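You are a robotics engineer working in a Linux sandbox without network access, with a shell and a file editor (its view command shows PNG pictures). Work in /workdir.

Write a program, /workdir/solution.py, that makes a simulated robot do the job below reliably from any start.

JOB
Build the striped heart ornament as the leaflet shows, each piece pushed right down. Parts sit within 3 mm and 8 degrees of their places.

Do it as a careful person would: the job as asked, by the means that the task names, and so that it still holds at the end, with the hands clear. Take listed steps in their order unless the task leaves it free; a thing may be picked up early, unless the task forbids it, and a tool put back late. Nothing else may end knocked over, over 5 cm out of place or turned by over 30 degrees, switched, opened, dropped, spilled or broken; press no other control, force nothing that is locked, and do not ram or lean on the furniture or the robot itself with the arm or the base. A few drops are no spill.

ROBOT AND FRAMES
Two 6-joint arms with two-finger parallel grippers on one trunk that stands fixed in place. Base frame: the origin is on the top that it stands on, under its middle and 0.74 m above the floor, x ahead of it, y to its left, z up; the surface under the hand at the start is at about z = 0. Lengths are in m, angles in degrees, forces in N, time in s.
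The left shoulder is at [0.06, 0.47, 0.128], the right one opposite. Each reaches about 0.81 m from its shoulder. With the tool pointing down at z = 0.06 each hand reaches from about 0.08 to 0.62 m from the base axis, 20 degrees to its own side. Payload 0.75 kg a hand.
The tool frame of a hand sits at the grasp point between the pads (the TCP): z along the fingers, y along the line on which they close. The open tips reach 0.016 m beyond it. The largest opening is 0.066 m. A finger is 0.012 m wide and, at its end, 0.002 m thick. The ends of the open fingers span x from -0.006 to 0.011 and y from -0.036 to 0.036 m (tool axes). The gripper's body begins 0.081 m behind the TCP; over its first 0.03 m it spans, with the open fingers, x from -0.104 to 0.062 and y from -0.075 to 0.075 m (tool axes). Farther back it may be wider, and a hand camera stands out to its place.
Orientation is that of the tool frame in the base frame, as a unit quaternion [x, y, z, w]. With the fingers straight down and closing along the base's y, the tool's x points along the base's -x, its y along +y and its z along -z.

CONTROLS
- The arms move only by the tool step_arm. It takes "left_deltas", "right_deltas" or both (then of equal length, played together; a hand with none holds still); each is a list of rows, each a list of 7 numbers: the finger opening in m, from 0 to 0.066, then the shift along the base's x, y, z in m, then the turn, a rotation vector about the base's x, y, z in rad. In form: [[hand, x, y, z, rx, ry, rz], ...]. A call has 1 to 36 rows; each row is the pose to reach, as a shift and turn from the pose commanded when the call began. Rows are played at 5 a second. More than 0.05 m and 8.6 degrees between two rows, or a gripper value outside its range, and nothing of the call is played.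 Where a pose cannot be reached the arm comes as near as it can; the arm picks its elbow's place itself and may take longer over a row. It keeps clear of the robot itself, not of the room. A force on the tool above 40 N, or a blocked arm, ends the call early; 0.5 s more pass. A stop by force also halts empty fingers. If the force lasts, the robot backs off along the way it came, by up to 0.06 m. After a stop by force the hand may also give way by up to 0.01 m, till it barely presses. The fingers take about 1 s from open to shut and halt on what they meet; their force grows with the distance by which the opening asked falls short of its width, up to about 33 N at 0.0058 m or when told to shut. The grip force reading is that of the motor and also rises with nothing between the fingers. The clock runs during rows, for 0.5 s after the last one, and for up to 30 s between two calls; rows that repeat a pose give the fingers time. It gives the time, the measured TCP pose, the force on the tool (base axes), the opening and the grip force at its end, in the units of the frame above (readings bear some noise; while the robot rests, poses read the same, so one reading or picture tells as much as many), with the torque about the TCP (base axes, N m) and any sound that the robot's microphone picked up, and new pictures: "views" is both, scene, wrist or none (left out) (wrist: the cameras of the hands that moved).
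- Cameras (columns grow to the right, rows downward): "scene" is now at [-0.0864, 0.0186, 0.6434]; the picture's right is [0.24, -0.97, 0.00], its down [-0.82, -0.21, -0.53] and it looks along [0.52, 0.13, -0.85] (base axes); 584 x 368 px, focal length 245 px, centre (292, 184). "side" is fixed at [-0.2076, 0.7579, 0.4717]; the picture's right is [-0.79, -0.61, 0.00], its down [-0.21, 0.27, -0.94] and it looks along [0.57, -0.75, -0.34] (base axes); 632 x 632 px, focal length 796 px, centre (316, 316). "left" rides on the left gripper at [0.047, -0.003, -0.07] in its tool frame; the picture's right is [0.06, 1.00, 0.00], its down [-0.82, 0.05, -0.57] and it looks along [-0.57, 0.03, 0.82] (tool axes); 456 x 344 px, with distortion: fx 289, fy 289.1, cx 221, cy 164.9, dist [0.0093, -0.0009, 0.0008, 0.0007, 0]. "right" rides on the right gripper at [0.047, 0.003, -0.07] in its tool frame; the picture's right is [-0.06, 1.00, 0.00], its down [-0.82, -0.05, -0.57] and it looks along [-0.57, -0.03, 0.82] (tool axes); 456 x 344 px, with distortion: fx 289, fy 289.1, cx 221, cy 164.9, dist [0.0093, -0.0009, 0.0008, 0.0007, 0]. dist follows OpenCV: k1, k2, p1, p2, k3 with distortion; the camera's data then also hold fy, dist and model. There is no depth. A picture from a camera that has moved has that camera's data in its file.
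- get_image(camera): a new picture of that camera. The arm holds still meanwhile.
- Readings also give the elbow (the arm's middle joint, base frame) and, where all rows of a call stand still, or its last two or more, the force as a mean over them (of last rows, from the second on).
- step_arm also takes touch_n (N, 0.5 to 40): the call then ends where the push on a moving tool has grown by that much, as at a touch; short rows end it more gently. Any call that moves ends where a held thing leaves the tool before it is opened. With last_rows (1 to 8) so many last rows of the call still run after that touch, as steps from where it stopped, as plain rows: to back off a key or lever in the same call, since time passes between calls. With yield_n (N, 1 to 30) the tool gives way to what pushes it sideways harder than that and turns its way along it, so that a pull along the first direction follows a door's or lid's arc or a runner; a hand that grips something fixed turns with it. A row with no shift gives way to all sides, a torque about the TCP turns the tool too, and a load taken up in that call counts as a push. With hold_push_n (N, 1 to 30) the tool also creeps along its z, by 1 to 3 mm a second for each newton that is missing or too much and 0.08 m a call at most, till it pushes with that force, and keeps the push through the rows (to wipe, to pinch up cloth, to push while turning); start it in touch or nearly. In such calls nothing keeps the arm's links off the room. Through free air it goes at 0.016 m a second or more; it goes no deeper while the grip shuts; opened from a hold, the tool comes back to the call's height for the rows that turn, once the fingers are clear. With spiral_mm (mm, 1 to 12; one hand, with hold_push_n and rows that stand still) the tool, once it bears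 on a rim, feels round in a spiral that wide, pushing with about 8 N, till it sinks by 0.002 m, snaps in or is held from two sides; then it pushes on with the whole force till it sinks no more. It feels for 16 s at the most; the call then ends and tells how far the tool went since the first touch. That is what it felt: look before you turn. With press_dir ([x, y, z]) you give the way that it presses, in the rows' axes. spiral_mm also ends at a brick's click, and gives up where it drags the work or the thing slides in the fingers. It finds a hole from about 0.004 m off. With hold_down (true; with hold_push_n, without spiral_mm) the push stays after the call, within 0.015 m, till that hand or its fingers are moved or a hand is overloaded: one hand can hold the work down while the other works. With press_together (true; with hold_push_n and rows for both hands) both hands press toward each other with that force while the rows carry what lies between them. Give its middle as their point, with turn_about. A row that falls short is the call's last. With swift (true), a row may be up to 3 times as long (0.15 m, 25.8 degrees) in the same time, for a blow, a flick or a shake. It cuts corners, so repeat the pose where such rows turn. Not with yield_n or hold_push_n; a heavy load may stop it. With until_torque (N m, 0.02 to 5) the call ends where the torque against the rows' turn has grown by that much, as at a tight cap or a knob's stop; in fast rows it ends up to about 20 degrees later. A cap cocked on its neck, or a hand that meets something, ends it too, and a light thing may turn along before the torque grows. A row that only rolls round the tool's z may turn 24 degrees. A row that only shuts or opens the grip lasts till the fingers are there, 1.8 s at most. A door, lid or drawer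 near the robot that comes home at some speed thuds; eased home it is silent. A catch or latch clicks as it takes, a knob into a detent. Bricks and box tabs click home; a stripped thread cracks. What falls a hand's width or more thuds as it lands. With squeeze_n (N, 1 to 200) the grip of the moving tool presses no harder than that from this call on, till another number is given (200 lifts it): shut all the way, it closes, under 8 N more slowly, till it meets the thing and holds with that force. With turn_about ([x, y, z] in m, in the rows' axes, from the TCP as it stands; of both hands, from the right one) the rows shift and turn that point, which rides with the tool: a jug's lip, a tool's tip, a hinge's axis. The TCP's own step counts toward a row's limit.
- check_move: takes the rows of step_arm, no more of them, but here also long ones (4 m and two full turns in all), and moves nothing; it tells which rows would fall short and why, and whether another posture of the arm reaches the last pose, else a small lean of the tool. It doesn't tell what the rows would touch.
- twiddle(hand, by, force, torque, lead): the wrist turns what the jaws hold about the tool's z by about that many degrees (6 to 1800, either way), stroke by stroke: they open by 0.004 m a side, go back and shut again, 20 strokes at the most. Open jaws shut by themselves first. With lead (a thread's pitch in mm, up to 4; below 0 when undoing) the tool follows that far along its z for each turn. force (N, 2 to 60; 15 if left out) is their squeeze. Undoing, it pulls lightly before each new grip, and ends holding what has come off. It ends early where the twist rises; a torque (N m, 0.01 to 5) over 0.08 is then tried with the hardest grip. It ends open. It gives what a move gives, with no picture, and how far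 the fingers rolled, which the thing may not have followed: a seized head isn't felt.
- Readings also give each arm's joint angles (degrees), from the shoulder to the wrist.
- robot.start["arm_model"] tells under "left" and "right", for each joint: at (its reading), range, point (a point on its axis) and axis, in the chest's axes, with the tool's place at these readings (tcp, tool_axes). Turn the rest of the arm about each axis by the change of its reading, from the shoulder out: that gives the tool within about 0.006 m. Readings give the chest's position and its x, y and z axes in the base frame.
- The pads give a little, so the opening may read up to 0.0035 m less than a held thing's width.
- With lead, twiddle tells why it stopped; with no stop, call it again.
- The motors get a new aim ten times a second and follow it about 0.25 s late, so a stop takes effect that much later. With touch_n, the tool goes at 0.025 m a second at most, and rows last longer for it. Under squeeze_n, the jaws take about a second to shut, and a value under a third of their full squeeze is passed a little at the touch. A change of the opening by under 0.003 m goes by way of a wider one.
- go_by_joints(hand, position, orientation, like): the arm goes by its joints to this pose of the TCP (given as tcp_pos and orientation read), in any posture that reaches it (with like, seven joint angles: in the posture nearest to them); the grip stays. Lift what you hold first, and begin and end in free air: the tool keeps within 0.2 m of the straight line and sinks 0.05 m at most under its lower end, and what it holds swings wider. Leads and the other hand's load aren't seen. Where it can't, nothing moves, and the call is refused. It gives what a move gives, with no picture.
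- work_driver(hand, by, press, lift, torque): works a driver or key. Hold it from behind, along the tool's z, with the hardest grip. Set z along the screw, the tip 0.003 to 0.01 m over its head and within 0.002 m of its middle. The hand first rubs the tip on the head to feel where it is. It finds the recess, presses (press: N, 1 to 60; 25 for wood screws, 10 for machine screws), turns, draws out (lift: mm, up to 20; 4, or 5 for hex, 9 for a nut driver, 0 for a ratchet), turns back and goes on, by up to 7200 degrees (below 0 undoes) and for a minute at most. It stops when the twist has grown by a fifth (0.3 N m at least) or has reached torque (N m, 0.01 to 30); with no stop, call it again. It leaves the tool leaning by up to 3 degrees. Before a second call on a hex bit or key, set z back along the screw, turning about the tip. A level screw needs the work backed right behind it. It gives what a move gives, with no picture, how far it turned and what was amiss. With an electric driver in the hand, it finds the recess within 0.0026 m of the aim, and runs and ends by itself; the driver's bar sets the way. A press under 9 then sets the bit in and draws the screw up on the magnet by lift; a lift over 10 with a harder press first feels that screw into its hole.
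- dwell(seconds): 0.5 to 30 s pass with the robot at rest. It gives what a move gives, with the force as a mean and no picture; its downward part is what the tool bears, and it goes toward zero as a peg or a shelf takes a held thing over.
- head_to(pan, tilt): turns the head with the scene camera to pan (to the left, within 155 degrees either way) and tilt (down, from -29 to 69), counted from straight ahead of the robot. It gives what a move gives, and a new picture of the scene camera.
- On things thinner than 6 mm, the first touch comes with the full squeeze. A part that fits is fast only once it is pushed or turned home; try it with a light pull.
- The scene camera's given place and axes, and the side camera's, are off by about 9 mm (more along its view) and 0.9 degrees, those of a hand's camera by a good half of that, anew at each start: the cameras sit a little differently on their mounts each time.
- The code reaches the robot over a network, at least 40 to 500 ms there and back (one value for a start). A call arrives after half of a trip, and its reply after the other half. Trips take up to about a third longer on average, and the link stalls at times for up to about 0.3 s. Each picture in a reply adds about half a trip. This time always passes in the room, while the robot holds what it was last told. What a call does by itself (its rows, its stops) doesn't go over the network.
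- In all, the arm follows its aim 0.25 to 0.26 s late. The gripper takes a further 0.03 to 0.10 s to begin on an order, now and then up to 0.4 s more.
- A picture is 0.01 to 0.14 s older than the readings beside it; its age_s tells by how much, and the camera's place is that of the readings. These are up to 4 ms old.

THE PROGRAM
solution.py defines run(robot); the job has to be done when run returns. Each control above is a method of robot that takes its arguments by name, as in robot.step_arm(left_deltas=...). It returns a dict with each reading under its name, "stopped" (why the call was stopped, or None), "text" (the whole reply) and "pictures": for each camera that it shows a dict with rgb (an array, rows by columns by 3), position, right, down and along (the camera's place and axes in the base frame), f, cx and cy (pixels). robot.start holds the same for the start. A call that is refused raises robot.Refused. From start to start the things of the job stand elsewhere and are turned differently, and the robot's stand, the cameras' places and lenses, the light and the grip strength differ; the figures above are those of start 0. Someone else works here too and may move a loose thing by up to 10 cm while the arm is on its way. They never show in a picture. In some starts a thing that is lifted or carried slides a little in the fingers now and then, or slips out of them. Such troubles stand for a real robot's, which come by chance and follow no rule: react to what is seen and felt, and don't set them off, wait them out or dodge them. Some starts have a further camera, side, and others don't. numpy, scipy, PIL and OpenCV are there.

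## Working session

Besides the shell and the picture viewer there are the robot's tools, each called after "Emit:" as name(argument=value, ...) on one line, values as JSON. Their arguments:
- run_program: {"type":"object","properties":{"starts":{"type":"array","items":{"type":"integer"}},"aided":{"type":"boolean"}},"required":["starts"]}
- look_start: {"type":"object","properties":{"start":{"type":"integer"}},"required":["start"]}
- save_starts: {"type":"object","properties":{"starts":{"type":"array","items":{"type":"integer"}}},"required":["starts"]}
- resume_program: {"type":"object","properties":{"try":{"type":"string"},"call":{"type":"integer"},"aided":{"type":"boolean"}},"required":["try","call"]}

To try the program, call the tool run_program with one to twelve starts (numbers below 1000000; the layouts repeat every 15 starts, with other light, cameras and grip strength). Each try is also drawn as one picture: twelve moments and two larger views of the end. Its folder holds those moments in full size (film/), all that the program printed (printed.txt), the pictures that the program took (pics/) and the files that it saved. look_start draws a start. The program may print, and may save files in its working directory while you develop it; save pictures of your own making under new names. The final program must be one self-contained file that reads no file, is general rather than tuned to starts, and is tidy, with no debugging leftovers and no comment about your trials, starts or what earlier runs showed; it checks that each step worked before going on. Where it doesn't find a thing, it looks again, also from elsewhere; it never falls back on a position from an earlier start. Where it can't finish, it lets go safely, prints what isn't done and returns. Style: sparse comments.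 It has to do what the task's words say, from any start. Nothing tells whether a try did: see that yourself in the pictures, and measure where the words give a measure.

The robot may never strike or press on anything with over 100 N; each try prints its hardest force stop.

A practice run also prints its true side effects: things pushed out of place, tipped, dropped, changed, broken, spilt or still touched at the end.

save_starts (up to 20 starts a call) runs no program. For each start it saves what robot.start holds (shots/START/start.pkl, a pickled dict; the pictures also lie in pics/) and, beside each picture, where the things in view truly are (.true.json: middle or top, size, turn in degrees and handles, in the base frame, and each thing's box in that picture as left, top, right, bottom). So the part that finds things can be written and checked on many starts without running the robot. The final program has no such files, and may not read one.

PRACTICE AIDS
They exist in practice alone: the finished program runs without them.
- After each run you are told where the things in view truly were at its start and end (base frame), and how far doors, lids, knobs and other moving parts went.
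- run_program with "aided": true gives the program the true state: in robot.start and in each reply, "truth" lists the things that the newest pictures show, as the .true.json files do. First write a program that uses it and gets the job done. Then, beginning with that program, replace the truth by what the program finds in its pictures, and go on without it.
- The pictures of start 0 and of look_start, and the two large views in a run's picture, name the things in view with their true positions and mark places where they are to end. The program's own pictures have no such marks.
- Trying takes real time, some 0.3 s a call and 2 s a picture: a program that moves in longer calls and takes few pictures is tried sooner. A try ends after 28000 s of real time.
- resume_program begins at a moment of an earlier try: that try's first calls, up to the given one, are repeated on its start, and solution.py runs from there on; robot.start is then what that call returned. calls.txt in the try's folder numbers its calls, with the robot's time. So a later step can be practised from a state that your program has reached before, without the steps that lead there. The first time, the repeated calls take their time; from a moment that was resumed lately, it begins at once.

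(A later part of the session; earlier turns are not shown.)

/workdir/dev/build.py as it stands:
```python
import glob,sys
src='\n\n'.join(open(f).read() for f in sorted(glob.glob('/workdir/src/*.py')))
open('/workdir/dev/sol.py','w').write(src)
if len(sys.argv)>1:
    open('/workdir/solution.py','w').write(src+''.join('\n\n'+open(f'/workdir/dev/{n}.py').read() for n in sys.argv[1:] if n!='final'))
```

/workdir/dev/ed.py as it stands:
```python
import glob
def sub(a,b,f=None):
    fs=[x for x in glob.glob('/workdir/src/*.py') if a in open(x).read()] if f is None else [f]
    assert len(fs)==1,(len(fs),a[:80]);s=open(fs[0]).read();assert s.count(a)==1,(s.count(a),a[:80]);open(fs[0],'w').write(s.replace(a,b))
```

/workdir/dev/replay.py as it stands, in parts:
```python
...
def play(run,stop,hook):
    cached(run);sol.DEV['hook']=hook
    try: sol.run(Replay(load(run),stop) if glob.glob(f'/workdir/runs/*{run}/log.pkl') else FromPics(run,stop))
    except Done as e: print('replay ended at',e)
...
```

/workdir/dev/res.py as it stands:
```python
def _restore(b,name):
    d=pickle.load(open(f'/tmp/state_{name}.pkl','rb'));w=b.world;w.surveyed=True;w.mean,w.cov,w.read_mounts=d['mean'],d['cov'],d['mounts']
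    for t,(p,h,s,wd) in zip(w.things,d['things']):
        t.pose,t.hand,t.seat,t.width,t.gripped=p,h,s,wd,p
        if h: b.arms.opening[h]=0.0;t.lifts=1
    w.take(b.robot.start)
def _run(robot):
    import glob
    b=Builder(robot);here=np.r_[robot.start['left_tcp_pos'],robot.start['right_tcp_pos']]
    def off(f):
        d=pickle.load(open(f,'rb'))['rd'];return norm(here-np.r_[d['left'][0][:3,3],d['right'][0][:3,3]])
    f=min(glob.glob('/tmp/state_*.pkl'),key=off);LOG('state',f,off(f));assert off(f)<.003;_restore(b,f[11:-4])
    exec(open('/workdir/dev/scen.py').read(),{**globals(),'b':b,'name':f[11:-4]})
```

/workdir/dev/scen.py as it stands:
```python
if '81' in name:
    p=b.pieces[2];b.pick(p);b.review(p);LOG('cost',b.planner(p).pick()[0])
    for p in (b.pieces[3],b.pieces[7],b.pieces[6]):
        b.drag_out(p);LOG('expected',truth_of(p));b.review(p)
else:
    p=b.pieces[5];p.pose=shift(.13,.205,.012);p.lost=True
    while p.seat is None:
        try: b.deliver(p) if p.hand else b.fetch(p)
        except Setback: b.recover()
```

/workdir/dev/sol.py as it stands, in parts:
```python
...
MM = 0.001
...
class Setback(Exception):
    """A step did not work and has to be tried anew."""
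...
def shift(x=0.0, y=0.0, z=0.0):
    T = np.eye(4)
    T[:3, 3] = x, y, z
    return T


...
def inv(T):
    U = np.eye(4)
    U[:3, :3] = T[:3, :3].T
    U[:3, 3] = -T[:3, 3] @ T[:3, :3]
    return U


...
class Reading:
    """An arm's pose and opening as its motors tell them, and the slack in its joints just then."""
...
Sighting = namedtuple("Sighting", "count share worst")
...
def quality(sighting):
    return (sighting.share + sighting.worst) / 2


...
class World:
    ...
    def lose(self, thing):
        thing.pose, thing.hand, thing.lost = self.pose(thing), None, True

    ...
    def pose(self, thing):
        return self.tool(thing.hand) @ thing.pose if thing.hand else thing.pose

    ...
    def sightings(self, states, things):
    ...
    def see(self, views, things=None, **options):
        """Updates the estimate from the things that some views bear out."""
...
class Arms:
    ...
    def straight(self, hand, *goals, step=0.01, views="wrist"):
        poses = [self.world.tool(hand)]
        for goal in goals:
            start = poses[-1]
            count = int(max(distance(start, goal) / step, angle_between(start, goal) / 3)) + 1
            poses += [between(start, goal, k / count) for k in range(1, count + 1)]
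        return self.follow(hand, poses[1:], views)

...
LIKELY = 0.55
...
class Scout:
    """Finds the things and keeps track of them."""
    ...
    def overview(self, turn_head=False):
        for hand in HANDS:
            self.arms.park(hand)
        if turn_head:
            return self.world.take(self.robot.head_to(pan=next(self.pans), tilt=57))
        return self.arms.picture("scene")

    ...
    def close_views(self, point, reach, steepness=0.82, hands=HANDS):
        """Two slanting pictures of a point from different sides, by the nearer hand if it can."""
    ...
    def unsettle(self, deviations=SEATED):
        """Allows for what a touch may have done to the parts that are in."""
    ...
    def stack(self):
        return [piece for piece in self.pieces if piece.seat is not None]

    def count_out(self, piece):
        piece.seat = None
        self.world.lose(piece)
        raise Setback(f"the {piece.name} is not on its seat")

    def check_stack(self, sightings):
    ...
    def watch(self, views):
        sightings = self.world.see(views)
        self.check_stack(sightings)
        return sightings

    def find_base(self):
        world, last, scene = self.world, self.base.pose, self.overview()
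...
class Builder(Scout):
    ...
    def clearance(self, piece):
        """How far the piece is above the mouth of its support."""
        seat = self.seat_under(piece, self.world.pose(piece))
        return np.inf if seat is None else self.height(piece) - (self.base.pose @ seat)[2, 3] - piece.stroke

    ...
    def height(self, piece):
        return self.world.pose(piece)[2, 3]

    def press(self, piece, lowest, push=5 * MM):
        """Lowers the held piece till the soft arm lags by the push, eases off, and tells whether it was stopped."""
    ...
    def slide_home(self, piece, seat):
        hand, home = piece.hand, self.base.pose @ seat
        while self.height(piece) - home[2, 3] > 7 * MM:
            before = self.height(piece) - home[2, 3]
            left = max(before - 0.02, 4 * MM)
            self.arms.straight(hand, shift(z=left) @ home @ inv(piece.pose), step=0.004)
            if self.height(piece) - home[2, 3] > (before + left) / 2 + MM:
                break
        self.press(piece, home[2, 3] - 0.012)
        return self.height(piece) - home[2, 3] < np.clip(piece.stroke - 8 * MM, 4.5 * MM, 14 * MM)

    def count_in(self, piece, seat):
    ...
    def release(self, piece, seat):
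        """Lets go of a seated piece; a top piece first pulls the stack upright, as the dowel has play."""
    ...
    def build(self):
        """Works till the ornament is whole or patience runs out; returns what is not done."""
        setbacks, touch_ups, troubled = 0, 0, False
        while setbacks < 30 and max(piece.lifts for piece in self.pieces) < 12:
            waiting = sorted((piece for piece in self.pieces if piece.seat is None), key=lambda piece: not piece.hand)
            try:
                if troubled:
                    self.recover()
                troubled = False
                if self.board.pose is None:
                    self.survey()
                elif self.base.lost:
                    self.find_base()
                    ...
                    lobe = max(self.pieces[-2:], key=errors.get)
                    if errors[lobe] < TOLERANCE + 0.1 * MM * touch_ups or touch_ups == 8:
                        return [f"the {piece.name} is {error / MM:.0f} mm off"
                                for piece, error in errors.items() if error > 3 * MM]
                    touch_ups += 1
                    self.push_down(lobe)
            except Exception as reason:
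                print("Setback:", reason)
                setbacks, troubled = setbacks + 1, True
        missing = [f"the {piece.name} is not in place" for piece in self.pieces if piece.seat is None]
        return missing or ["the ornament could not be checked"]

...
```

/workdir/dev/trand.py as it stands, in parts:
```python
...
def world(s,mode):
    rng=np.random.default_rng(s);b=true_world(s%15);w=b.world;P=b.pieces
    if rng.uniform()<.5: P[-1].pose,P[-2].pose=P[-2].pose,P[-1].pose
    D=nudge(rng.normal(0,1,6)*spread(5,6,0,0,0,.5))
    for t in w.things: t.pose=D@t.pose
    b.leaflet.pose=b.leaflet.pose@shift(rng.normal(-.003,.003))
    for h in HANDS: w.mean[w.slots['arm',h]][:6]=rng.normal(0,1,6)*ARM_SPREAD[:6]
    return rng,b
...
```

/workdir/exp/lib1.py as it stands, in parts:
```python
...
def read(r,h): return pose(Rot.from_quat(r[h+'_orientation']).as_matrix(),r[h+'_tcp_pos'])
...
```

```bash
cd /workdir; cat dev/log.py; grep -n "" runs/034_start105/log.txt | sed -n '1,400p' | awk -F: '{ $1=""; print }' | grep -E "^ ?\[?(17[0-9]|18[0-9]|19[0-9]|20[0-5])" | cut -c1-260 | head -90
```

```text
import os, pickle, time, traceback, functools, sys
np.set_printoptions(precision=1,suppress=True,linewidth=250)
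class Rec:
    def __init__(s,robot): s.robot=robot;s.start=robot.start;s.Refused=robot.Refused;s.n=0;s.f=open('log.pkl','wb') if 'replay' not in type(robot).__dict__ and type(robot).__name__!='Fake' else None;s.note('start',{},robot.start)
    def note(s,n,kw,r):
        s.last=r
        if s.f: pickle.dump((n,kw,{**r,'pictures':{c:{k:v for k,v in p.items() if k!='rgb'} for c,p in r.get('pictures',{}).items()}}),s.f);s.f.flush()
        for t in r.get('truth') or []:
            if 'oval' in t['name']: s.base=t
        x=[l[:150] for l in r.get('text','').split('\n') if l and not l.startswith(('left_','right_','chest','head','clock')) and 'joints allow' not in l and n=='step_arm']
        if x: LOG('   !',x)
    def __getattr__(s,n):
        def f(**kw):
            if time.time()-DEV['t']>DEV.get('limit',4500) or DEV.get('sb',0)>14: raise RuntimeError('dev limit')
            r=getattr(s.robot,n)(**kw);s.n=s.robot.n if 'replay' in type(s.robot).__dict__ else s.n+1;s.note(n,kw,r);return r
        return f
DEV={}
def LOG(*a): print(DEV['r'].n if 'r' in DEV else 0,*a,file=DEV['f'],flush=True)
def short(t): return {'first red lobe':'r1','second red lobe':'r2'}.get(t.name,t.name[:2])
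def truth_of(t):
    b=DEV['b'];r=DEV['r'];B=b.base.pose
    if t.pose is None or B is None: return ''
    G=shift(0,0,.025)@turn('z',90*np.sign(B[1,0]))@inv(B);T=G@b.world.pose(t);p=T[:3,3]
    o=f"{short(t)}{p*1e3} lean{T[:2,2]/DEG} yaw{heading(T)%180-90:.1f}"
    k={'spool':'wooden'}.get(t.name,t.colour+' heart' if t.colour else t.name)
    c=[x for x in r.last.get('truth') or [] if k in x['name']]
    if c and 'base' in r.__dict__:
        o0=np.r_[r.base['centre'][:2],0];x=min(c,key=lambda x:norm(x['centre']-o0-p));q=x['centre']-o0-[0,0,.006*(t.colour=='pink')]
        o+=f" T{np.round(q*1e3).astype(int)} t{x['tilt']} y{x['yaw']%180-90:.0f}"
    return o
def brief(x):
    if isinstance(x,Thing): return short(x)
    if isinstance(x,(str,bool,np.bool_,Sighting)) or x is None: return str(x) if not isinstance(x,Sighting) else f'{x.count:.0f}:{100*x.share:.0f}/{100*x.worst:.0f}'
    if isinstance(x,(float,int)): return f'{x:.3f}'
    if isinstance(x,Grip): return f"{np.degrees(np.arcsin(-x.pose[0,2])):.0f}/{(x.pose@PAD)[:3,3]*1e3}"
    return ''
def trace(cls,name,after=False):
    g=getattr(cls,name)
    @functools.wraps(g)
    def f(s,*a,**k):
        if not after: LOG('==',name,*filter(None,map(brief,a)),f't={time.time()-DEV["t"]:.0f}')
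        r=g(s,*a,**k)
        if after or isinstance(r,(bool,np.bool_)): LOG('  ',name,*filter(None,map(brief,a)),'->',brief(r),*[truth_of(t) for t in a if isinstance(t,Piece)])
        return r
    setattr(cls,name,f)
for n in ('find','find_base','tour','review'): trace(Scout,n)
for n in ('grasp','drag_out','insert','enter','slide_home','set_down','hand_over','let_go','push_down','release','withdraw','inspect','recover'):
    if hasattr(Builder,n): trace(Builder,n)
trace(Arms,'back_out');trace(Scout,'match' if hasattr(Scout,'match') else 'identify',True);trace(World,'choose',True);trace(Builder,'press',True)
def _wrap():
    see,recal,send,init=World.see,World.recalibrate,Arms.send,Scout.__init__
    def see2(s,views,things=None,**k):
        r=see(s,views,things,**k)
        if not k:
            cur=[t for t in s.known() if t.hand] or [p for p in DEV['b'].pieces if p.seat is not None][-1:]+[p for p in DEV['b'].pieces if p.seat is None][:1]
            LOG('  see',''.join(v.camera[0] for v in views),' '.join(short(t)+brief(x) for t,x in r.items() if x.count>10 and (t in cur or x.share<.7)),'|',*[truth_of(t) for t in cur])
        if 'hook' in DEV: DEV['hook'](s,views,r,k)
        return r
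    def recal2(s,*a):
        r=recal(s,*a);LOG('recal',' '.join(short(t)+brief(x) for t,x in r.items()));return r
    def send2(s,hand,*a,**k):
        try: return send(s,hand,*a,**k)
        finally:
            t=s.held(hand)
            if t: LOG('    mv',truth_of(t),'F',np.array(DEV['r'].last[hand+'_force']).round(),'w',DEV['r'].last[hand+'_width'])
    chk=getattr(Scout,'check_stack',None)
    def chk2(s,r):
        if sys._getframe(1).f_code.co_name=='review': LOG('  see S',' '.join(short(t)+brief(x) for t,x in r.items() if t is s.base or x.share<.7))
        return chk(s,r)
    Scout.check_stack=chk2
    def init2(s,robot): DEV['b']=s;init(s,robot)
    World.see,World.recalibrate,Arms.send,Scout.__init__=see2,recal2,send2,init2
    Setback.__init__=lambda s,m:(LOG('SETBACK',m),DEV.update(sb=DEV.get('sb',0)+1),Exception.__init__(s,m))[1]
_wrap();_run=run
def run(robot):
    DEV.update(f=open('log.txt','w'),t=time.time());DEV['r']=Rec(robot)
    try: _run(DEV['r'])
    except Exception: LOG('CRASH',traceback.format_exc());print('CRASH')
    LOG('END',f't={time.time()-DEV["t"]:.0f} cpu={time.process_time():.0f}',*['\n   '+truth_of(p) for p in DEV['b'].pieces])
 170   see rs sp153 68/47 pu148 78/76 | pu[-30.1 -36.3 227. ] lean[-0.4 -1.2] yaw-1.0 T[-30 -35 225] t1 y0
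 170    choose pu -> 149 79/76 pu[-30. -36. 227.] lean[-0.7 -2.5] yaw-1.0 T[-30 -35 225] t1 y0
 171     mv pu[ -1.   -1.5 239.5] lean[-0.9 -2.3] yaw-0.4 T[ -1  -1 237] t1 y0 F [-6. -8. -4.] w 0.0209
 171   see r pu59 47/31 | pu[ -0.3  -1.5 239.9] lean[-1.  -2.4] yaw-0.5 T[ -1  -1 237] t1 y0
 172    choose pu -> 143 94/86 pu[ -0.4  -2.5 238.6] lean[-0.5  1.9] yaw-0.6 T[ -1  -1 237] t1 y0
 172 == enter pu t=1100
 173     mv pu[  2.4  -1.  217.1] lean[-0.1 -0.6] yaw-0.3 T[  2   1 216] t3 y0 F [0. 2. 3.] w 0.0209
 173   see r pu54 87/67 | pu[  2.3  -0.7 216.8] lean[-0.1 -0.9] yaw-0.3 T[  2   1 216] t3 y0
 174    choose pu -> 142 92/84 pu[  2.3  -0.8 216.9] lean[-0.2 -0.8] yaw-0.3 T[  2   1 215] t3 y0
 175     mv pu[  0.2  -2.4 206. ] lean[ 0.3 -0.6] yaw-0.3 T[  0  -1 205] t3 y0 F [-0. -1.  2.] w 0.0209
 175   see r pu54 87/67 | pu[  0.3  -2.2 205.9] lean[ 0.3 -0.8] yaw-0.3 T[  0  -1 205] t3 y0
 176    choose pu -> 142 93/85 pu[  0.3  -2.2 205.9] lean[ 0.3 -0.9] yaw-0.2 T[  0  -1 205] t3 y0
 177     mv pu[  0.3  -1.3 202.2] lean[ 0.3 -1. ] yaw-0.2 T[  0   0 201] t3 y0 F [1. 0. 4.] w 0.0209
 177   see r sp24 67/64 pu54 87/67 | pu[  0.3  -1.2 202.1] lean[ 0.3 -1.1] yaw-0.2 T[  0   0 201] t3 y0
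 178    choose pu -> 149 94/86 pu[  0.3  -1.3 202.2] lean[ 0.2 -1.1] yaw-0.3 T[  0   0 201] t3 y0
 179     mv pu[  2.1  -2.2 196.7] lean[ 0.  -0.9] yaw-0.7 T[  2  -1 195] t3 y0 F [1. 1. 2.] w 0.0209
 179   see r pu54 87/67 | pu[  1.9  -2.  196.5] lean[ 0. -1.] yaw-0.6 T[  2  -1 195] t3 y0
 180    choose pu -> 141 94/87 pu[  2.   -2.1 196.7] lean[-0.2 -1. ] yaw-0.7 T[  2  -1 195] t3 y0
 181     mv pu[  0.1  -1.8 194. ] lean[ 0.2 -1.1] yaw-0.6 T[  0  -1 193] t3 y0 F [1. 3. 3.] w 0.0209
 181   see r pu54 87/67 | pu[  0.2  -1.9 193.7] lean[ 0.2 -1.1] yaw-0.6 T[  0  -1 193] t3 y0
 182    choose pu -> 141 91/83 pu[  0.3  -2.  193.9] lean[ 0.  -1.1] yaw-0.7 T[  0  -1 193] t3 y0
 183     mv pu[  0.7  -2.2 192.4] lean[ 0.  -1.2] yaw-0.7 T[  0  -1 191] t3 y0 F [1. 1. 3.] w 0.0209
 184     mv pu[  0.5  -2.2 190. ] lean[-0.  -1.3] yaw-0.8 T[  0  -1 189] t3 y0 F [1. 0. 3.] w 0.0209
 185     mv pu[  0.5  -2.6 187.4] lean[-0.  -1.3] yaw-0.8 T[  0  -1 186] t3 y0 F [ 0. -1.  3.] w 0.0209
 186     mv pu[  0.2  -2.  184.5] lean[-0.  -1.3] yaw-0.6 T[  0  -1 183] t3 y0 F [1. 1. 4.] w 0.0209
 186    press pu 0.185 -> False pu[  0.2  -2.  184.5] lean[-0.  -1.3] yaw-0.6 T[  0  -1 183] t3 y0
 187   see r pu53 100/100 | pu[  0.2  -1.7 184.1] lean[-0.1 -1.3] yaw-0.6 T[  0  -1 183] t3 y0
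 187    enter pu -> True pu[  0.2  -1.7 184.1] lean[-0.1 -1.3] yaw-0.6 T[  0  -1 183] t3 y0
 187 == slide_home pu t=1151
 188     mv pu[  1.4  -1.5 162.8] lean[0.3 0.2] yaw-0.3 T[  1  -1 162] t2 y0 F [-2. -5. -0.] w 0.0209
 189     mv pu[  2.7   2.  154.8] lean[-0.6 -1.2] yaw-0.2 T[  2   3 154] t2 y0 F [ 1. -1. 11.] w 0.0209
 190     mv pu[  3.1   2.  153.8] lean[-0.6 -1.4] yaw-0.4 T[  3   3 153] t2 y0 F [ 2. -0. 12.] w 0.0209
 191     mv pu[  3.3   2.4 152.6] lean[-0.7 -1.6] yaw-0.4 T[  3   2 151] t2 y0 F [ 1. -3. 12.] w 0.0209
 192     mv pu[  3.9   2.6 151.3] lean[-0.9 -1.8] yaw-0.4 T[  4   3 150] t1 y0 F [ 2.  0. 14.] w 0.0209
 193     mv pu[  1.4   0.9 141.5] lean[-0.4 -0.3] yaw-0.0 T[  1   1 140] t1 y0 F [-2. -2.  2.] w 0.0209
 193   see r pu37 100/100 | pu[  1.1   1.5 141.2] lean[-0.4 -0.2] yaw0.1 T[  1   1 140] t1 y0
 193    press pu 0.074 -> True pu[  1.1   1.5 141.2] lean[-0.4 -0.2] yaw0.1 T[  1   1 140] t1 y0
 193    slide_home pu -> False pu[  1.1   1.5 141.2] lean[-0.4 -0.2] yaw0.1 T[  1   1 140] t1 y0
 193 == withdraw pu t=1175
 194     mv pu[ -0.5   1.5 211.3] lean[0.8 1.6] yaw0.7 T[ -1   2 210] t3 y1 F [ 0.  2. -5.] w 0.0209
 196   see rs pu150 99/99 | pu[ -1.2   2.2 211.8] lean[0.8 1.6] yaw0.6 T[ -1   2 211] t3 y1
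 197     mv pu[ -0.4   1.3 231. ] lean[-0.  -0.8] yaw-0.1 T[  0   1 230] t1 y0 F [6. 8. 1.] w 0.0209
 197   see r sp52 19/8 pu54 100/100 | pu[  0.1   0.9 230.7] lean[-0.  -0.2] yaw-0.3 T[  0   1 230] t1 y0
 197 == enter pu t=1195
 198     mv pu[  2.   -0.5 223.2] lean[-0.  -0.5] yaw-0.3 T[  2  -1 222] t1 y0 F [4. 4. 2.] w 0.0209
 198   see r sp42 19/16 pu55 100/100 | pu[  2.1  -0.5 223. ] lean[-0.  -0.3] yaw-0.3 T[  2  -1 222] t1 y0
 199     mv pu[  2.8  -0.1 209.4] lean[ 0.3 -0. ] yaw-0.4 T[  2   0 208] t2 y0 F [-1. -1.  1.] w 0.0209
 199   see r sp34 9/3 pu55 100/100 | pu[  2.8  -0.  209.3] lean[0.3 0.1] yaw-0.5 T[  2   0 208] t2 y0
 200     mv pu[  1.6   1.6 201.3] lean[ 0.6 -0.1] yaw-0.5 T[  1   2 201] t2 y0 F [1. 1. 4.] w 0.0209
 200   see r sp38 32/23 pu55 100/100 | pu[  1.6   1.6 201.5] lean[ 0.6 -0.1] yaw-0.5 T[  1   2 201] t2 y0
 201     mv pu[  1.5   1.5 197.7] lean[ 0.6 -0.1] yaw-0.5 T[  1   1 197] t2 y0 F [0. 0. 3.] w 0.0209
 201   see r sp34 24/15 pu55 100/100 | pu[  1.4   1.5 197.5] lean[ 0.6 -0. ] yaw-0.5 T[  1   1 197] t2 y0
 202     mv pu[  1.2   1.4 196.1] lean[ 0.6 -0.1] yaw-0.5 T[  1   1 195] t2 y0 F [0. 1. 3.] w 0.0209
 202   see r sp34 15/4 pu55 100/100 | pu[  1.2   1.5 196. ] lean[ 0.6 -0.1] yaw-0.4 T[  1   1 195] t2 y0
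 203     mv pu[  1.    1.5 193.8] lean[ 0.6 -0.1] yaw-0.4 T[  1   1 193] t2 y0 F [0. 1. 4.] w 0.0209
 204     mv pu[  0.6   0.7 190.1] lean[ 0.6 -0.1] yaw-0.5 T[  0   1 189] t2 y0 F [1. 0. 4.] w 0.0209
 205     mv pu[  0.5   1.  187.2] lean[ 0.6 -0.1] yaw-0.4 T[  0   1 186] t2 y0 F [1. 0. 4.] w 0.0209
```

```bash
cd /workdir; sed -n 1,400p src/a_geometry.py | grep -n "def dowel_shape" -A75; grep -n "def confirms" -A22 src/c_vision.py
```

```text
249:def dowel_shape():
250-    shape = Shape(rests=[np.eye(4), turn("y", 90)], twins=upright_twins(90), rounding=0)
251-    shape.loft(rectangle(6, 6, -78.5), rectangle(6, 6, 78.5))
252-    for end in (-1, 1):
253-        shape.loft(rectangle(6, 6, 78.5 * end), rectangle(4, 4, 80.5 * end), caps=(False, True))
254-    return shape
255-
256-
257-def spool_shape():
258-    shape = Shape(rests=[np.eye(4), turn("y", 90)], twins=upright_twins(30))
259-    for radius, low, high in ((16.15, -17, -8), (11.2, -8, 8), (16.15, 8, 17)):
260-        shape.loft(oval(radius, radius, low), oval(radius, radius, high))
261-    return shape.bore(oval(9, 9, 17))
262-
263-
264-def leaflet_shape():
265-    shape = Shape(twins=[np.eye(4)], step=10)
266-    sheet = np.array([[0, -210, 0], [0, 210, 0], [191, 210, 264], [191, -210, 264]], float)
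267-    shape.loft(sheet, sheet + [1.6, 0, -1.2])
268-    shape.solids.append(Solid(sheet + [2, 0, 0], box([193], (-210, 210), [0])))
269-    return shape
270-
271-
272-def finger_shape(side):
273-    """A finger whose pad lies at y = 0, with the edges that its own camera sees."""
274-    mirror = np.array([1.0, side, 1])
275-    shape = Shape(rounding=0)
276-    shape.solids.append(Solid(*[mirror * ring for ring in (
277-        box((-3, 9), (0, 2.5), [16]), box((-15, 18), (2, 16), [-16]),
278-        box((-27, 30), (4, 27), [-50]), box((-22, 24), (4, 29), [-72]))]))
279-    for a, b, outward in (((-1.1, 0.1, 16), (8.8, 0.1, 16), (0, -1, 0)),
280-                          ((-1.1, 0.1, 16), (-12, 2.9, -16), (-1, -1, 0)),
281-                          ((8.8, 2, 16), (15.4, 15.4, -16), (1, 0, 0))):
282-        faces = np.array([[0, 0, 1], [0, 0, -1]])
283-        shape.edge(mirror * a, mirror * b, faces, (10, 10), mirror * outward, BODY)
284-    return shape
285-
286-
287-BOARD_TOP = 9 * MM
288-BOARD = Shape(step=10).loft(rectangle(360, 150, 0), rectangle(360, 150, 9), TRIM)
289-HOLDER = Shape(twins=upright_twins(90)).loft(rectangle(20, 20, -10), rectangle(20, 20, 10))
290-BASE = Shape().loft(oval(80, 55, -16, 64), oval(80, 55, 16, 64)).hole(rectangle(6.2, 6.2, 16))
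291-LEAFLET = leaflet_shape()
292-FINGERS = {side: finger_shape(side) for side in (1, -1)}
218:    def confirms(self, line, colour):
219-        """The share of an outline that lies on fitting edges: in all, and in its worst direction."""
220-        moves, found = self.edge_steps(line, colour, 2)
221-        found &= np.abs(moves) < 1 + 0.15 * MM * self.focal[0] / line.points[:, 2]
222-        found &= sample(self.heeded, line.pixels[None])[0] > 0
223-        if colour in PAINTS:
224-            like = self.across(self.likeness(colour), line, np.array([-4.0, -2, 2, 4]))
225-            painted = (like[:, :3].max(1) > 0.3) & ~(line.rim & (like[:, 2:].min(1) > 0.6))
226-            found &= painted | (line.kind != BODY)
227-        whole, part = (normals.T @ normals for normals in (line.normals, line.normals[found]))
228-        ratio = np.linalg.solve(whole + 4 * np.eye(2), part + 4 * found.mean() * np.eye(2))
229-        return found.mean(), np.linalg.eigvals(ratio).real.min()
230-
231-    def agreement(self, line, colour, shifts):
232-        """For each of some shifts of an outline: the shares of it that agree and that are in view."""
233-        def at(pixels):
234-            x, y = (np.clip(pixels[..., k] + 0.5, 0, self.size[k] - 1).astype(int) for k in (0, 1))
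235-            return y * self.size[0] + x
236-
237-        def contrast(image, which):
238-            step = 1.5 * line.normals[which]
239-            return image.take(at(pixels[:, which] - step)) - image.take(at(pixels[:, which] + step))
240-
```

```bash
cd /workdir; echo normal; grep -h "see S" runs/03[123]_*/log.txt | grep -o " do[0-9]*:[0-9/]*" | tr '\n' ' ' | cut -c1-2500; echo; grep -h "see S" runs/03[123]_*/log.txt | wc -l; echo failing; grep "see S\|SETBACK\|slide_home pu ->\|== insert" runs/034_start105/log.txt | cut -c1-150; echo; grep -h -B1 "slide_home .* ->" runs/03[1234]_*/log.txt | grep "press .* -> False" | cut -c1-150
```

```text
normal
 do0:0/0  do0:0/0  do0:0/0  do0:0/0  do0:0/0  do0:0/0  do0:0/0  do0:0/0  do0:0/0  do0:0/0  do0:0/0  do0:0/0  do0:0/0  do0:0/0  do0:0/0  do0:0/0  do0:0/0  do0:0/0  do0:0/0  do0:0/0  do0:0/0  do0:0/0  do0:0/0  do0:0/0  do0:0/0  do0:0/0  do0:0/0  do0:0/0  do0:0/0  do0:0/0  do0:0/0  do0:0/0  do0:0/0  do0:0/0  do0:0/0  do0:0/0  do0:0/0  do0:0/0  do0:0/0  do0:0/0  do0:0/0  do0:0/0  do0:0/0  do0:0/0  do0:0/0  do0:0/0  do0:0/0  do0:0/0  do0:0/0  do0:0/0  do0:0/0 

242
failing
24   see S ba446:98/97
32 == insert do t=549
60   see S ba415:99/97
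68 SETBACK the spool slipped out of the fingers
71   see S te196:70/62 ba415:100/99
78 SETBACK the spool is not where it was
81   see S ba415:100/99
93 == insert sp t=784
159   see S te196:70/62 ba403:100/99
168 == insert pu t=1081
193    slide_home pu -> False pu[  1.1   1.5 141.2] lean[-0.4 -0.2] yaw0.1 T[  1   1 140] t1 y0
218    slide_home pu -> True pu[ 0.4  0.  73.5] lean[-0.2  0.1] yaw0.2 T[ 0  0 73] t1 y0
222 SETBACK the purple slat is not on its seat
224   see S ba376:100/99 do100:42/41 sp94:55/52
250   see S ba401:97/96 do118:36/30 sp153:37/35
259 == insert pu t=1440
282    slide_home pu -> True pu[ 0.2 -0.4 72.2] lean[ 0.1 -0.2] yaw-0.1 T[ 0  0 71] t0 y0
286 SETBACK the purple slat is not on its seat
288   see S ba379:98/97 do102:45/41 sp92:41/39
300 SETBACK the spool is not on its seat
453   see S pu90:68/62 ba403:98/97 do120:50/46
486 == insert sp t=2653
516   see S te196:69/61 ba403:100/100 do120:48/45 sp153:69/47
525 == insert pu t=2819
548    slide_home pu -> True pu[-0.2 -0.9 87.3] lean[-0.1  0.2] yaw-0.1 T[ 0 -1 87] t1 y0
554   see S ba373:100/100 do100:25/20 sp87:57/46
562 == insert bl t=2942
594   see S ba338:100/99 do81:25/23 sp95:66/53 pu67:67/65
602 == insert wh t=3086
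631   see S ba337:99/99 do64:38/33 sp103:68/65 bl97:58/32
639 SETBACK the teal slat slipped out of the fingers
642   see S ba337:99/98 do64:39/35 sp103:67/65 pu65:68/65 bl97:58/34
667 == insert te t=3360
690   see S ba337:99/99 do44:59/27 sp98:65/55 pu65:69/67 bl98:61/32
699 == insert pi t=3478
731   see S ba337:99/99 do0:0/0 sp100:66/60 pu66:70/65 bl98:61/33
739 == insert r1 t=3647
763   see S ba337:99/99 do0:0/0 sp99:60/50 pu65:69/65 bl98:60/30
771 SETBACK the second red lobe slipped out of the fingers
774   see S ba337:100/99 do0:0/0 sp99:65/56 bl98:61/33
785 == insert r2 t=3831

218    press pu 0.074 -> False pu[ 0.4  0.  73.5] lean[-0.2  0.1] yaw0.2 T[ 0  0 73] t1 y0
282    press pu 0.074 -> False pu[ 0.2 -0.4 72.2] lean[ 0.1 -0.2] yaw-0.1 T[ 0  0 71] t0 y0
```

```bash
cd /workdir; awk '$1>=286 && $1<=335' runs/034_start105/log.txt | grep -v "  see\|choose" | cut -c1-170 | head -70; awk '$1>=420 && $1<=455' runs/034_start105/log.txt | grep "==" | cut -c1-170; cat dev/state.py
```

```text
286 SETBACK the purple slat is not on its seat
286 == recover t=1529
286 == review pu t=1529
288 == find pu t=1536
291    match pu 0.020 5.000 -> 0.940 pu[ 1.2  0.2 52.2] lean[-0.3  0.2] yaw-0.3 T[ 1  0 53] t0 y0
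292 == grasp pu right 50/[19.6  0.   2.5] 0.042 t=1558
299     mv pu[  0.   -1.2 208.2] lean[1.3 2.8] yaw0.2 T[ -1   1 210] t2 y1 F [ 1.  2. -6.] w 0.0209
300     mv pu[  3.   -0.  297.6] lean[-0.4  1. ] yaw-0.9 T[  3   2 300] t0 y-1 F [ 3.  4. -2.] w 0.0209
300 SETBACK the spool is not on its seat
300 == recover t=1592
300 == withdraw pu t=1592
302 == hand_over pu t=1599
303     mv pu[-142.6  -44.4  170.3] lean[-0.5 -0.7] yaw-0.0 T[-143  -45  169] t0 y0 F [ 4.  9. -0.] w 0.0209
304     mv pu[-141.9  -44.8  169. ] lean[-0.4 -1.1] yaw-0.1 T[-142  -45  168] t0 y0 F [1. 2. 2.] w 0.0209
304 == grasp pu left 50/[19.6  0.   2.5] 0.042 t=1609
314 == hand_over pu t=1648
316     mv pu[-137.8  -47.1  163.8] lean[-57.3   0.8] yaw-0.9 T[-137  -47  163] t89 y-1 F [-0. -1.  4.] w 0.0209
317     mv pu[-139.9  -44.5  161.3] lean[-57.3   0.5] yaw-0.5 T[-140  -44  160] t90 y-1 F [ 0. -2.  4.] w 0.0209
317 == grasp pu right 50/[19.6  0.   2.5] 0.042 t=1677
329 == hand_over pu t=1740
331     mv pu[-143.3  -45.9  155.4] lean[0.2 1.5] yaw-0.6 T[-143  -46  155] t2 y0 F [-3. -4. -0.] w 0.0209
332     mv pu[-138.8  -43.9  161.1] lean[0.1 0. ] yaw-0.3 T[-138  -44  160] t0 y0 F [-1. -4.  0.] w 0.0209
332 == grasp pu left 50/[19.6  0.   2.5] 0.042 t=1773
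427 == hand_over pu t=2132
429 == grasp pu left 40/[19.6  0.   2.5] 0.042 t=2143
440 == set_down pu 0.042 t=2184
449 == let_go pu 0.042 t=2222
451 == review sp t=2228
453 == find sp t=2233
from replay import *
def state(run,n):
    play(run,n,lambda *a:None);return sol.DEV['b']
def desc(g):
    p=(g.pose@PAD)[:3,3]*1e3;return f"{np.degrees(np.arcsin(-g.pose[0,2])):.0f}/{p[0]:.0f}"
def save(b,name):
    w=b.world
    pickle.dump(dict(mean=w.mean,cov=w.cov,mounts=w.read_mounts,things=[(t.pose,t.hand,getattr(t,'seat',None),getattr(t,'width',None)) for t in w.things],rd={h:(r.tool,r.opening) for h,r in w.readings.items()},start={k:v for k,v in b.robot.start.items() if k!='pictures'}),open(f'/tmp/state_{name}.pkl','wb'))
def restore(name):
    d=pickle.load(open(f'/tmp/state_{name}.pkl','rb'))
    class R: start=d['start']
    sol.DEV.update(f=sys.stdout,t=time.time())
    b=sol.Builder(R);w=b.world;w.surveyed=True;w.mean,w.cov,w.read_mounts=d['mean'],d['cov'],d['mounts']
    for t,(p,h,s,wd) in zip(w.things,d['things']): t.pose,t.hand,t.seat,t.width=p,h,s,wd
    for h,(T,o) in d['rd'].items(): w.readings[h]=Reading(h,T,o)
    return b
def get(run,n):
    if not os.path.exists(f'/tmp/state_{run}_{n}.pkl'): save(state(run,n),f'{run}_{n}')
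    return restore(f'{run}_{n}')
```

```bash
cd /workdir/dev; cp -r ../src /tmp/src_before; python3 build.py; cat > t18.py <<'E'
from state import *
import base64,zlib
def dump(b,name):
    w=b.world
    keys='pose hand lost origin seat width gripped lifts detours balked accessible'.split()
    d=dict(mean=w.mean,cov=w.cov,mounts=w.read_mounts,things=[{k:getattr(t,k) for k in keys if hasattr(t,k)} for t in w.things],rd={h:(r.tool,r.opening,r.slack) for h,r in w.readings.items()},opening=b.arms.opening)
    open(f'/tmp/blob_{name}.txt','w').write(base64.b64encode(zlib.compress(pickle.dumps(d))).decode())
def hook(w,views,r,opt):
    n=sol.DEV['r'].n
    if n in (187,193,197): dump(sol.DEV['b'],str(n))
play('034_start105',198,hook)
E
time python3 t18.py; ls -la /tmp/blob*; tail -3 log.txt; for r in ../runs/03[1234]_*; do grep -c "== review\|== insert\|== set_down\|== hand_over\|== inspect" $r/log.txt; done | tr '\n' ' '; cat drop3.py
```

```text
Setback: the spool slipped out of the fingers
Setback: the spool is not where it was
replay ended at 199
-rw-r--r-- 1 agent agent 143540 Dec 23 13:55 /tmp/blob_187.txt
-rw-r--r-- 1 agent agent 141768 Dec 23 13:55 /tmp/blob_193.txt
-rw-r--r-- 1 agent agent 143536 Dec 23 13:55 /tmp/blob_197.txt
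198     mv pu[  2.   -0.5 223.2] lean[-0.  -0.5] yaw-0.3 T[  2  -1 222] t1 y0 F [4. 4. 2.] w 0.0209
198   see r sp42:19/16 pu55:100/100 | pu[  2.1  -0.5 223. ] lean[-0.  -0.3] yaw-0.3 T[  2  -1 222] t1 y0
198     mv pu[  2.1  -0.5 223. ] lean[-0.  -0.3] yaw-0.3 T[  2  -1 222] t1 y0 F [4. 4. 2.] w 0.0209
25 20 19 21 20 23 21 24 23 20 24 23 20 25 23 19 22 19 19 22 24 21 24 21 47 27 25 30 24 26 26 24 def _inject():
    send=Arms.send;st={}
    def send2(s,hand,poses,views='wrist'):
        b=DEV['b'];t=s.held(hand);f=sys._getframe(1);names=[]
        if 'todo' not in st:
            st['rng']=rng=np.random.default_rng(int(abs(b.robot.start['left_tcp_pos'][0]*1e4)+abs(b.robot.start['right_tcp_pos'][1]*1e7)+abs(b.robot.start['left_force'][0]*10)))
            st['todo']={b.pieces[k].name for k in (1,rng.integers(2,7),rng.integers(7,9))};LOG('DROPS',st['todo'])
        while f: names.append(f.f_code.co_name);f=f.f_back
        if t and t.name in st['todo'] and 'pick' in names and 'straight' in names:
            st['todo'].discard(t.name);k=min(st['rng'].integers(1,8),len(poses)-1);real=DEV['r'].robot
            class P:
                def __getattr__(q,n): return getattr(real,n)
                def step_arm(q,**kw):
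                    DEV['r'].robot=real;rows=[list(r) for r in kw[hand+'_deltas']]
                    while len(rows)<k+9: rows.append(list(rows[-1]))
                    for r in rows[k:k+4]: r[0]=t.width+.016
                    kw[hand+'_deltas']=rows;LOG('DROP',short(t),k,len(rows));return real.step_arm(**kw)
            DEV['r'].robot=P()
        return send(s,hand,poses,views)
    Arms.send=send2
_inject()
DEV['limit']=5000
real	2m52.812s
user	2m50.594s
sys	0m0.694s
```

```bash
cd /workdir/dev; cat > e1.py <<'E'
from ed import sub
sub('''        hand, home = piece.hand, self.base.pose @ seat
        while self.height(piece) - home[2, 3] > 7 * MM:
            before = self.height(piece) - home[2, 3]
            left = max(before - 0.02, 4 * MM)
            self.arms.straight(hand, shift(z=left) @ home @ inv(piece.pose), step=0.004)
            if self.height(piece) - home[2, 3] > (before + left) / 2 + MM:
                break
        self.press(piece, home[2, 3] - 0.012)
        return self.height(piece) - home[2, 3] < np.clip(piece.stroke - 8 * MM, 4.5 * MM, 14 * MM)
''','''        """Leads the piece to its seat, lining it up anew where it binds; tells whether it may be let go."""
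        hand, home = piece.hand, self.base.pose @ seat
        for _ in range(6):
            while (before := self.height(piece) - home[2, 3]) > 7 * MM:
                left = max(before - 0.02, 4 * MM)
                self.arms.straight(hand, shift(z=left) @ home @ inv(piece.pose), step=0.004)
                if self.height(piece) - home[2, 3] > (before + left) / 2 + MM:
                    break
            if not self.press(piece, home[2, 3] - 0.012):
                raise Setback(f"nothing bears the {piece.name}")
            if self.height(piece) - home[2, 3] < np.clip(piece.stroke - 8 * MM, 4.5 * MM, 14 * MM):
                break
            if self.clearance(piece) > -0.012:
                return False
        # a piece that binds far down stays on too: pulled back, it would take the dowel along
        return True
''')
sub('''    def count_out(self, piece):
        piece.seat = None
        self.world.lose(piece)
        raise Setback(f"the {piece.name} is not on its seat")
''','''    def count_out(self, piece, *borne):
        for missing in (piece, *borne):
            missing.seat = None
            self.world.lose(missing)
        raise Setback(f"the {piece.name} is not on its seat")

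    def check_dowel(self, glimpse):
        """Takes a close look at a dowel that seems to have left the base; without it, nothing is built."""
        if glimpse.count > 30 and glimpse.share < 0.62:
            self.unsettle()
            views = self.close_views(self.dowel.pose[:3, 3], 0.32, 0.55)
            if views and quality(self.world.see(views)[self.dowel]) < LIKELY:
                self.count_out(*self.stack())
''')
sub('''        self.check_stack(sightings)
        for piece in lying:''','''        self.check_stack(sightings)
        if self.stack():
            self.check_dowel(sightings[self.dowel])
        for piece in lying:''')
sub('''        setbacks, touch_ups, troubled = 0, 0, False
        while setbacks < 30 and max(piece.lifts for piece in self.pieces) < 12:
''','''        patience, touch_ups, troubled = 120, 0, False
        while patience > 0 and max(piece.lifts for piece in self.pieces) < 12:
            patience -= 3 if troubled else 1
''')
sub('''                setbacks, troubled = setbacks + 1, True
''','''                troubled = True
''')
E
python3 e1.py; python3 build.py; grep -h "  see.* do[0-9]*:" ../runs/03[123]_*/log.txt | grep " rs\| ls" | grep -o " do[0-9]*:[0-9/]*" | tr '\n' ' ' | cut -c1-1500
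```

```text
 do165:97/97  do209:95/94  do101:100/100  do165:99/96  do159:96/95  do211:99/98  do112:90/80  do165:94/93  do141:69/66  do153:99/98  do317:97/93  do84:93/90  do89:98/96  do149:94/91  do141:62/57  do145:77/70  do200:100/99  do68:100/100  do169:98/92  do71:100/100  do169:97/89  do173:99/99  do317:96/92  do141:61/56  do159:99/98  do309:96/91  do161:95/92  do317:95/93  do116:83/61  do169:99/98  do81:100/100  do156:100/100  do106:91/82  do167:98/97  do82:100/100  do169:98/92  do83:100/100  do169:98/92  do95:100/100  do169:96/88  do141:62/57  do81:99/98  do169:95/85  do109:99/98  do165:92/88  do85:100/100  do169:97/91  do75:100/100  do169:96/87  do170:99/97  do184:99/99  do90:100/100  do169:90/65  do141:52/46 
```

```bash
cd /workdir/dev; cat > mkres.py <<'E'
import sys
n=sys.argv[1]
open('res.py','w').write('''import base64,zlib
BLOB=%r
def _res():
    init=Scout.__init__;build=Builder.build
    def init2(s,robot):
        init(s,robot);d=pickle.loads(zlib.decompress(base64.b64decode(BLOB)));w=s.world
        w.surveyed=True;w.mean,w.cov,w.read_mounts=d['mean'],d['cov'],d['mounts'];s.arms.opening=d['opening']
        for t,x in zip(w.things,d['things']): t.__dict__.update(x)
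        for h,(T,o,sl) in d['rd'].items(): w.readings[h]=Reading(h,T,o);w.readings[h].slack=sl
    def build2(s):
        if %s==187:
            p=s.pieces[2];print(s.slide_home(p,p.seats[0]));s.release(p,p.seats[0]);s.overview();s.check_dowel(Sighting(100,0,0));return []
        return build(s)
    Scout.__init__=init2;Builder.build=build2
_res()
DEV['limit']=6000
'''%(open(f'/tmp/blob_{n}.txt').read(),n))
E
python3 mkres.py 187; python3 build.py log res; sed -n '186,199p' ../runs/034_start105/calls.txt | cut -c1-140
```

```text
186 580.8 s step_arm
187 581.4 s get_image
188 583.8 s step_arm
189 586.4 s step_arm
190 588.2 s step_arm
191 589.9 s step_arm
192 591.6 s step_arm
193 593.1 s step_arm
194 597.0 s step_arm
195 597.5 s get_image
196 598.2 s get_image
197 600.2 s step_arm
198 602.1 s step_arm
199 604.1 s step_arm
```

Emit:
resume_program(try="034_start105", call=187, aided=true)

```text
start 105: the program ran to its end; ended at 656 s after 31 calls; force stops 0; side effects: none; picture: runs/035_start105/film.png
truly, at the start (base frame, m): square dowel middle [0.255, 0.18, 0.09], turned -90.0 degrees; wooden spool middle [0.085, -0.046, 0.017], turned 167.0 degrees; purple heart slat middle [0.427, -0.118, 0.021], turned 85.0 degrees; blue heart slat middle [0.446, 0.345, 0.021], turned -148.0 degrees; white heart slat middle [0.56, -0.259, 0.012], turned 152.0 degrees; teal heart slat middle [0.188, 0.229, 0.018], turned -75.0 degrees; pink heart slat middle [0.228, -0.293, 0.027], turned -15.0 degrees; red heart lobe middle [0.31, 0.256, 0.029], turned 155.0 degrees; red heart lobe middle [0.203, 0.062, 0.029], turned 61.0 degrees; cast oval base middle [0.31, 0.035, 0.025], turned -90.0 degrees; heart project board middle [0.35, 0.035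, 0.015], turned -90.0 degrees; tea towel middle [0.357, -0.45, 0.021], its own corners [[0.47, -0.361, 0.014], [0.467, -0.447, 0.01], [0.261, -0.543, 0.001], [0.388, -0.409, 0.046]], 21% lying open; striped ornament leaflet middle [0.596, 0.035, 0.133], turned -90.0 degrees; thread spool middle [0.66, -0.515, 0.022], turned 90.0 degrees
truly, at the end (base frame, m): square dowel middle [0.311, 0.035, 0.1], turned 0.0 degrees; wooden spool middle [0.311, 0.035, 0.058], turned -21.0 degrees; purple heart slat middle [0.311, 0.035, 0.087], turned 90.0 degrees; blue heart slat middle [0.446, 0.345, 0.021], turned -147.0 degrees; white heart slat middle [0.56, -0.259, 0.012], turned 152.0 degrees; teal heart slat middle [0.188, 0.229, 0.018], turned -75.0 degrees; pink heart slat middle [0.228, -0.293, 0.027], turned -15.0 degrees; red heart lobe middle [0.31, 0.256, 0.029], turned 155.0 degrees; red heart lobe middle [0.203, 0.062, 0.029], turned 61.0 degrees; blue sock middle [0.349, 0.495, 0.004], its own corners (two of the hem, then the upper outer ends) [[0.208, 0.532, 0.005], [0.341, 0.429, 0.005], [0.501, 0.502, 0.006], [0.474, 0.552, 0.007]], the middle of its top edge [0.321, 0.5, 0.001], 100% lying open; tea towel middle [0.357, -0.45, 0.021], its own corners [[0.47, -0.361, 0.014], [0.467, -0.447, 0.01], [0.261, -0.543, 0.001], [0.388, -0.409, 0.046]], 21% lying open; blue sock middle [0.349, 0.59, 0.004], its own corners (two of the hem, then the upper outer ends) [[0.208, 0.627, 0.005], [0.341, 0.524, 0.005], [0.501, 0.597, 0.006], [0.474, 0.647, 0.007]], the middle of its top edge [0.321, 0.595, 0.001], 100% lying open; art brush middle [0.633, 0.584, 0.126], turned -152.0 degrees; art brush middle [0.632, 0.602, 0.126], turned 160.0 degrees; art brush middle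 [0.643, 0.576, 0.125], turned -155.0 degrees; art brush middle [0.639, 0.611, 0.126], turned 128.0 degrees
True
```

```bash
cd /workdir; cut -c1-170 runs/035_start105/log.txt | head -70; cd dev; python3 mkres.py 197; python3 build.py log res
```

```text
0 == slide_home pu t=0
1     mv pu[  1.2  -1.9 162.6] lean[0.3 0.2] yaw-0.3 T[  1  -1 162] t2 y0 F [-4. -5. -0.] w 0.0209
2     mv pu[  3.    2.2 158.1] lean[-0.5 -1.6] yaw-0.3 T[  3   4 157] t2 y0 F [ 1. -1. 12.] w 0.0209
3     mv pu[  3.8   3.2 156.7] lean[-0.5 -1.8] yaw-0.6 T[  4   4 155] t1 y0 F [ 2. -2. 13.] w 0.0209
4     mv pu[  4.6   3.7 155.5] lean[-0.8 -1.9] yaw-0.5 T[  4   4 154] t1 y0 F [ 1. -2. 14.] w 0.0209
5     mv pu[  4.7   4.1 153.7] lean[-1.  -2.1] yaw-0.4 T[  5   4 152] t1 y0 F [ 2. -2. 15.] w 0.0209
6     mv pu[  0.4   1.  132.6] lean[-0.  -0.2] yaw0.0 T[  0   1 131] t2 y0 F [1. 0. 3.] w 0.0209
7     mv pu[  0.8   1.2 129.5] lean[-0.2 -0.1] yaw0.0 T[  1   1 128] t2 y0 F [1. 1. 3.] w 0.0209
8     mv pu[  0.8   1.5 126.9] lean[-0.2 -0.1] yaw-0.0 T[  1   2 125] t2 y0 F [1. 1. 4.] w 0.0209
9     mv pu[  0.9   1.7 123.9] lean[-0.2 -0.2] yaw0.1 T[  1   2 122] t2 y0 F [1. 0. 4.] w 0.0209
10     mv pu[  0.4   1.8 120.4] lean[-0.2 -0.1] yaw0.1 T[  0   2 119] t2 y0 F [ 0. -0.  4.] w 0.0209
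11     mv pu[  0.6   1.7 118. ] lean[-0.2 -0.1] yaw0.0 T[  1   2 116] t2 y0 F [0. 1. 3.] w 0.0209
12     mv pu[  0.2   1.7 114.8] lean[-0.2 -0.1] yaw0.1 T[  0   2 113] t2 y0 F [0. 0. 3.] w 0.0209
13     mv pu[  0.1   1.5 112.2] lean[-0.2 -0.2] yaw0.1 T[  0   2 110] t2 y0 F [2. 1. 3.] w 0.0209
14     mv pu[ -0.4   1.1 109.7] lean[-0.2 -0.2] yaw-0.0 T[  0   1 108] t2 y0 F [ 1. -0.  4.] w 0.0209
15     mv pu[ -0.7   0.7 105.8] lean[-0.2 -0.1] yaw0.1 T[ -1   1 104] t2 y0 F [2. 1. 4.] w 0.0209
16     mv pu[ -0.4   1.4 103.3] lean[-0.2 -0.2] yaw0.1 T[  0   1 102] t2 y0 F [0. 0. 4.] w 0.0209
17     mv pu[ 0.4  1.5 99.9] lean[-0.2 -0.2] yaw-0.1 T[ 0  2 98] t2 y0 F [1. 1. 5.] w 0.0209
18     mv pu[ 0.3  1.6 96.9] lean[-0.2 -0.2] yaw-0.1 T[ 0  2 95] t2 y0 F [0. 0. 4.] w 0.0209
19     mv pu[-0.2  1.  94.2] lean[-0.2 -0.2] yaw-0.0 T[ 0  1 93] t2 y0 F [1. 1. 4.] w 0.0209
20     mv pu[ 0.3  1.5 90.7] lean[-0.2 -0.2] yaw0.0 T[ 0  2 89] t2 y0 F [ 0. -1.  4.] w 0.0209
21     mv pu[ 0.3  1.1 88.6] lean[-0.2 -0.3] yaw-0.1 T[ 0  1 87] t2 y0 F [0. 0. 5.] w 0.0209
22     mv pu[ 0.5  1.8 88.6] lean[-0.4 -0.5] yaw-0.0 T[ 1  2 87] t1 y0 F [ 0. -3.  7.] w 0.0209
23     mv pu[ 1.3  2.2 88.4] lean[-0.5 -0.9] yaw-0.1 T[ 1  2 87] t1 y0 F [-1. -6. 10.] w 0.0209
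24     mv pu[ 1.5  2.2 88.2] lean[-0.5 -0.7] yaw-0.2 T[ 1  2 87] t1 y0 F [-3. -5.  5.] w 0.0209
24   see r do20:40/31 pu24:100/100 | pu[ 1.3  2.9 87.9] lean[-0.5 -0.5] yaw-0.2 T[ 1  2 87] t1 y0
24    press pu 0.074 -> True pu[ 1.3  2.9 87.9] lean[-0.5 -0.5] yaw-0.2 T[ 1  2 87] t1 y0
24    slide_home pu -> True pu[ 1.3  2.9 87.9] lean[-0.5 -0.5] yaw-0.2 T[ 1  2 87] t1 y0
24 == release pu t=92
24 == let_go pu 0.042 t=92
30   see ll pu238:87/80 bl40:92/90 | pu[ 0.8 -0.6 86.7] lean[ 0.4 -0.3] yaw0.2 T[ 1  0 87] t0 y0 bl[136.7 311.2  20.5] lean[0. 0.] yaw-57.5 T[136 310  21] t0 y-57
30   see ll pu238:87/80 bl40:88/81 | pu[ 0.8 -0.6 86.7] lean[ 0.3 -0.3] yaw0.2 T[ 1  0 87] t0 y0 bl[136.5 311.3  20.6] lean[0.1 0. ] yaw-57.5 T[136 310  21] t0 y-57
31 END t=122 cpu=4 
   do[ 0.9 -0.3 99.7] lean[ 0.6 -0.2] yaw0.3 T[  1   0 100] t1 y-90 
   sp[ 0.5 -0.  58.1] lean[ 0.2 -0.2] yaw-0.1 T[ 1  0 58] t180 y69 
   pu[ 0.8 -0.6 86.7] lean[ 0.3 -0.3] yaw0.2 T[ 1  0 87] t0 y0 
   bl[136.5 311.3  20.6] lean[0.1 0. ] yaw-57.5 T[136 310  21] t0 y-57 
   wh[ 251.4 -294.8   11.4] lean[0. 0.] yaw61.7 T[ 250 -294   12] t0 y62 
   te[-122.5  194.3   18.7] lean[-12.7   0. ] yaw15.3 T[-122  194   18] t13 y15 
   pi[ -82.5 -329.1   20.8] lean[0. 0.] yaw75.1 T[ -82 -328   21] t0 y75 
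   r1[-107.6   27.1   29.3] lean[0.1 0. ] yaw-29.3 T[-107   27   29] t0 y-29 
   r2[ -0.3 221.9  29.2] lean[ 0. -0.] yaw65.3 T[  0 221  29] t0 y65
```

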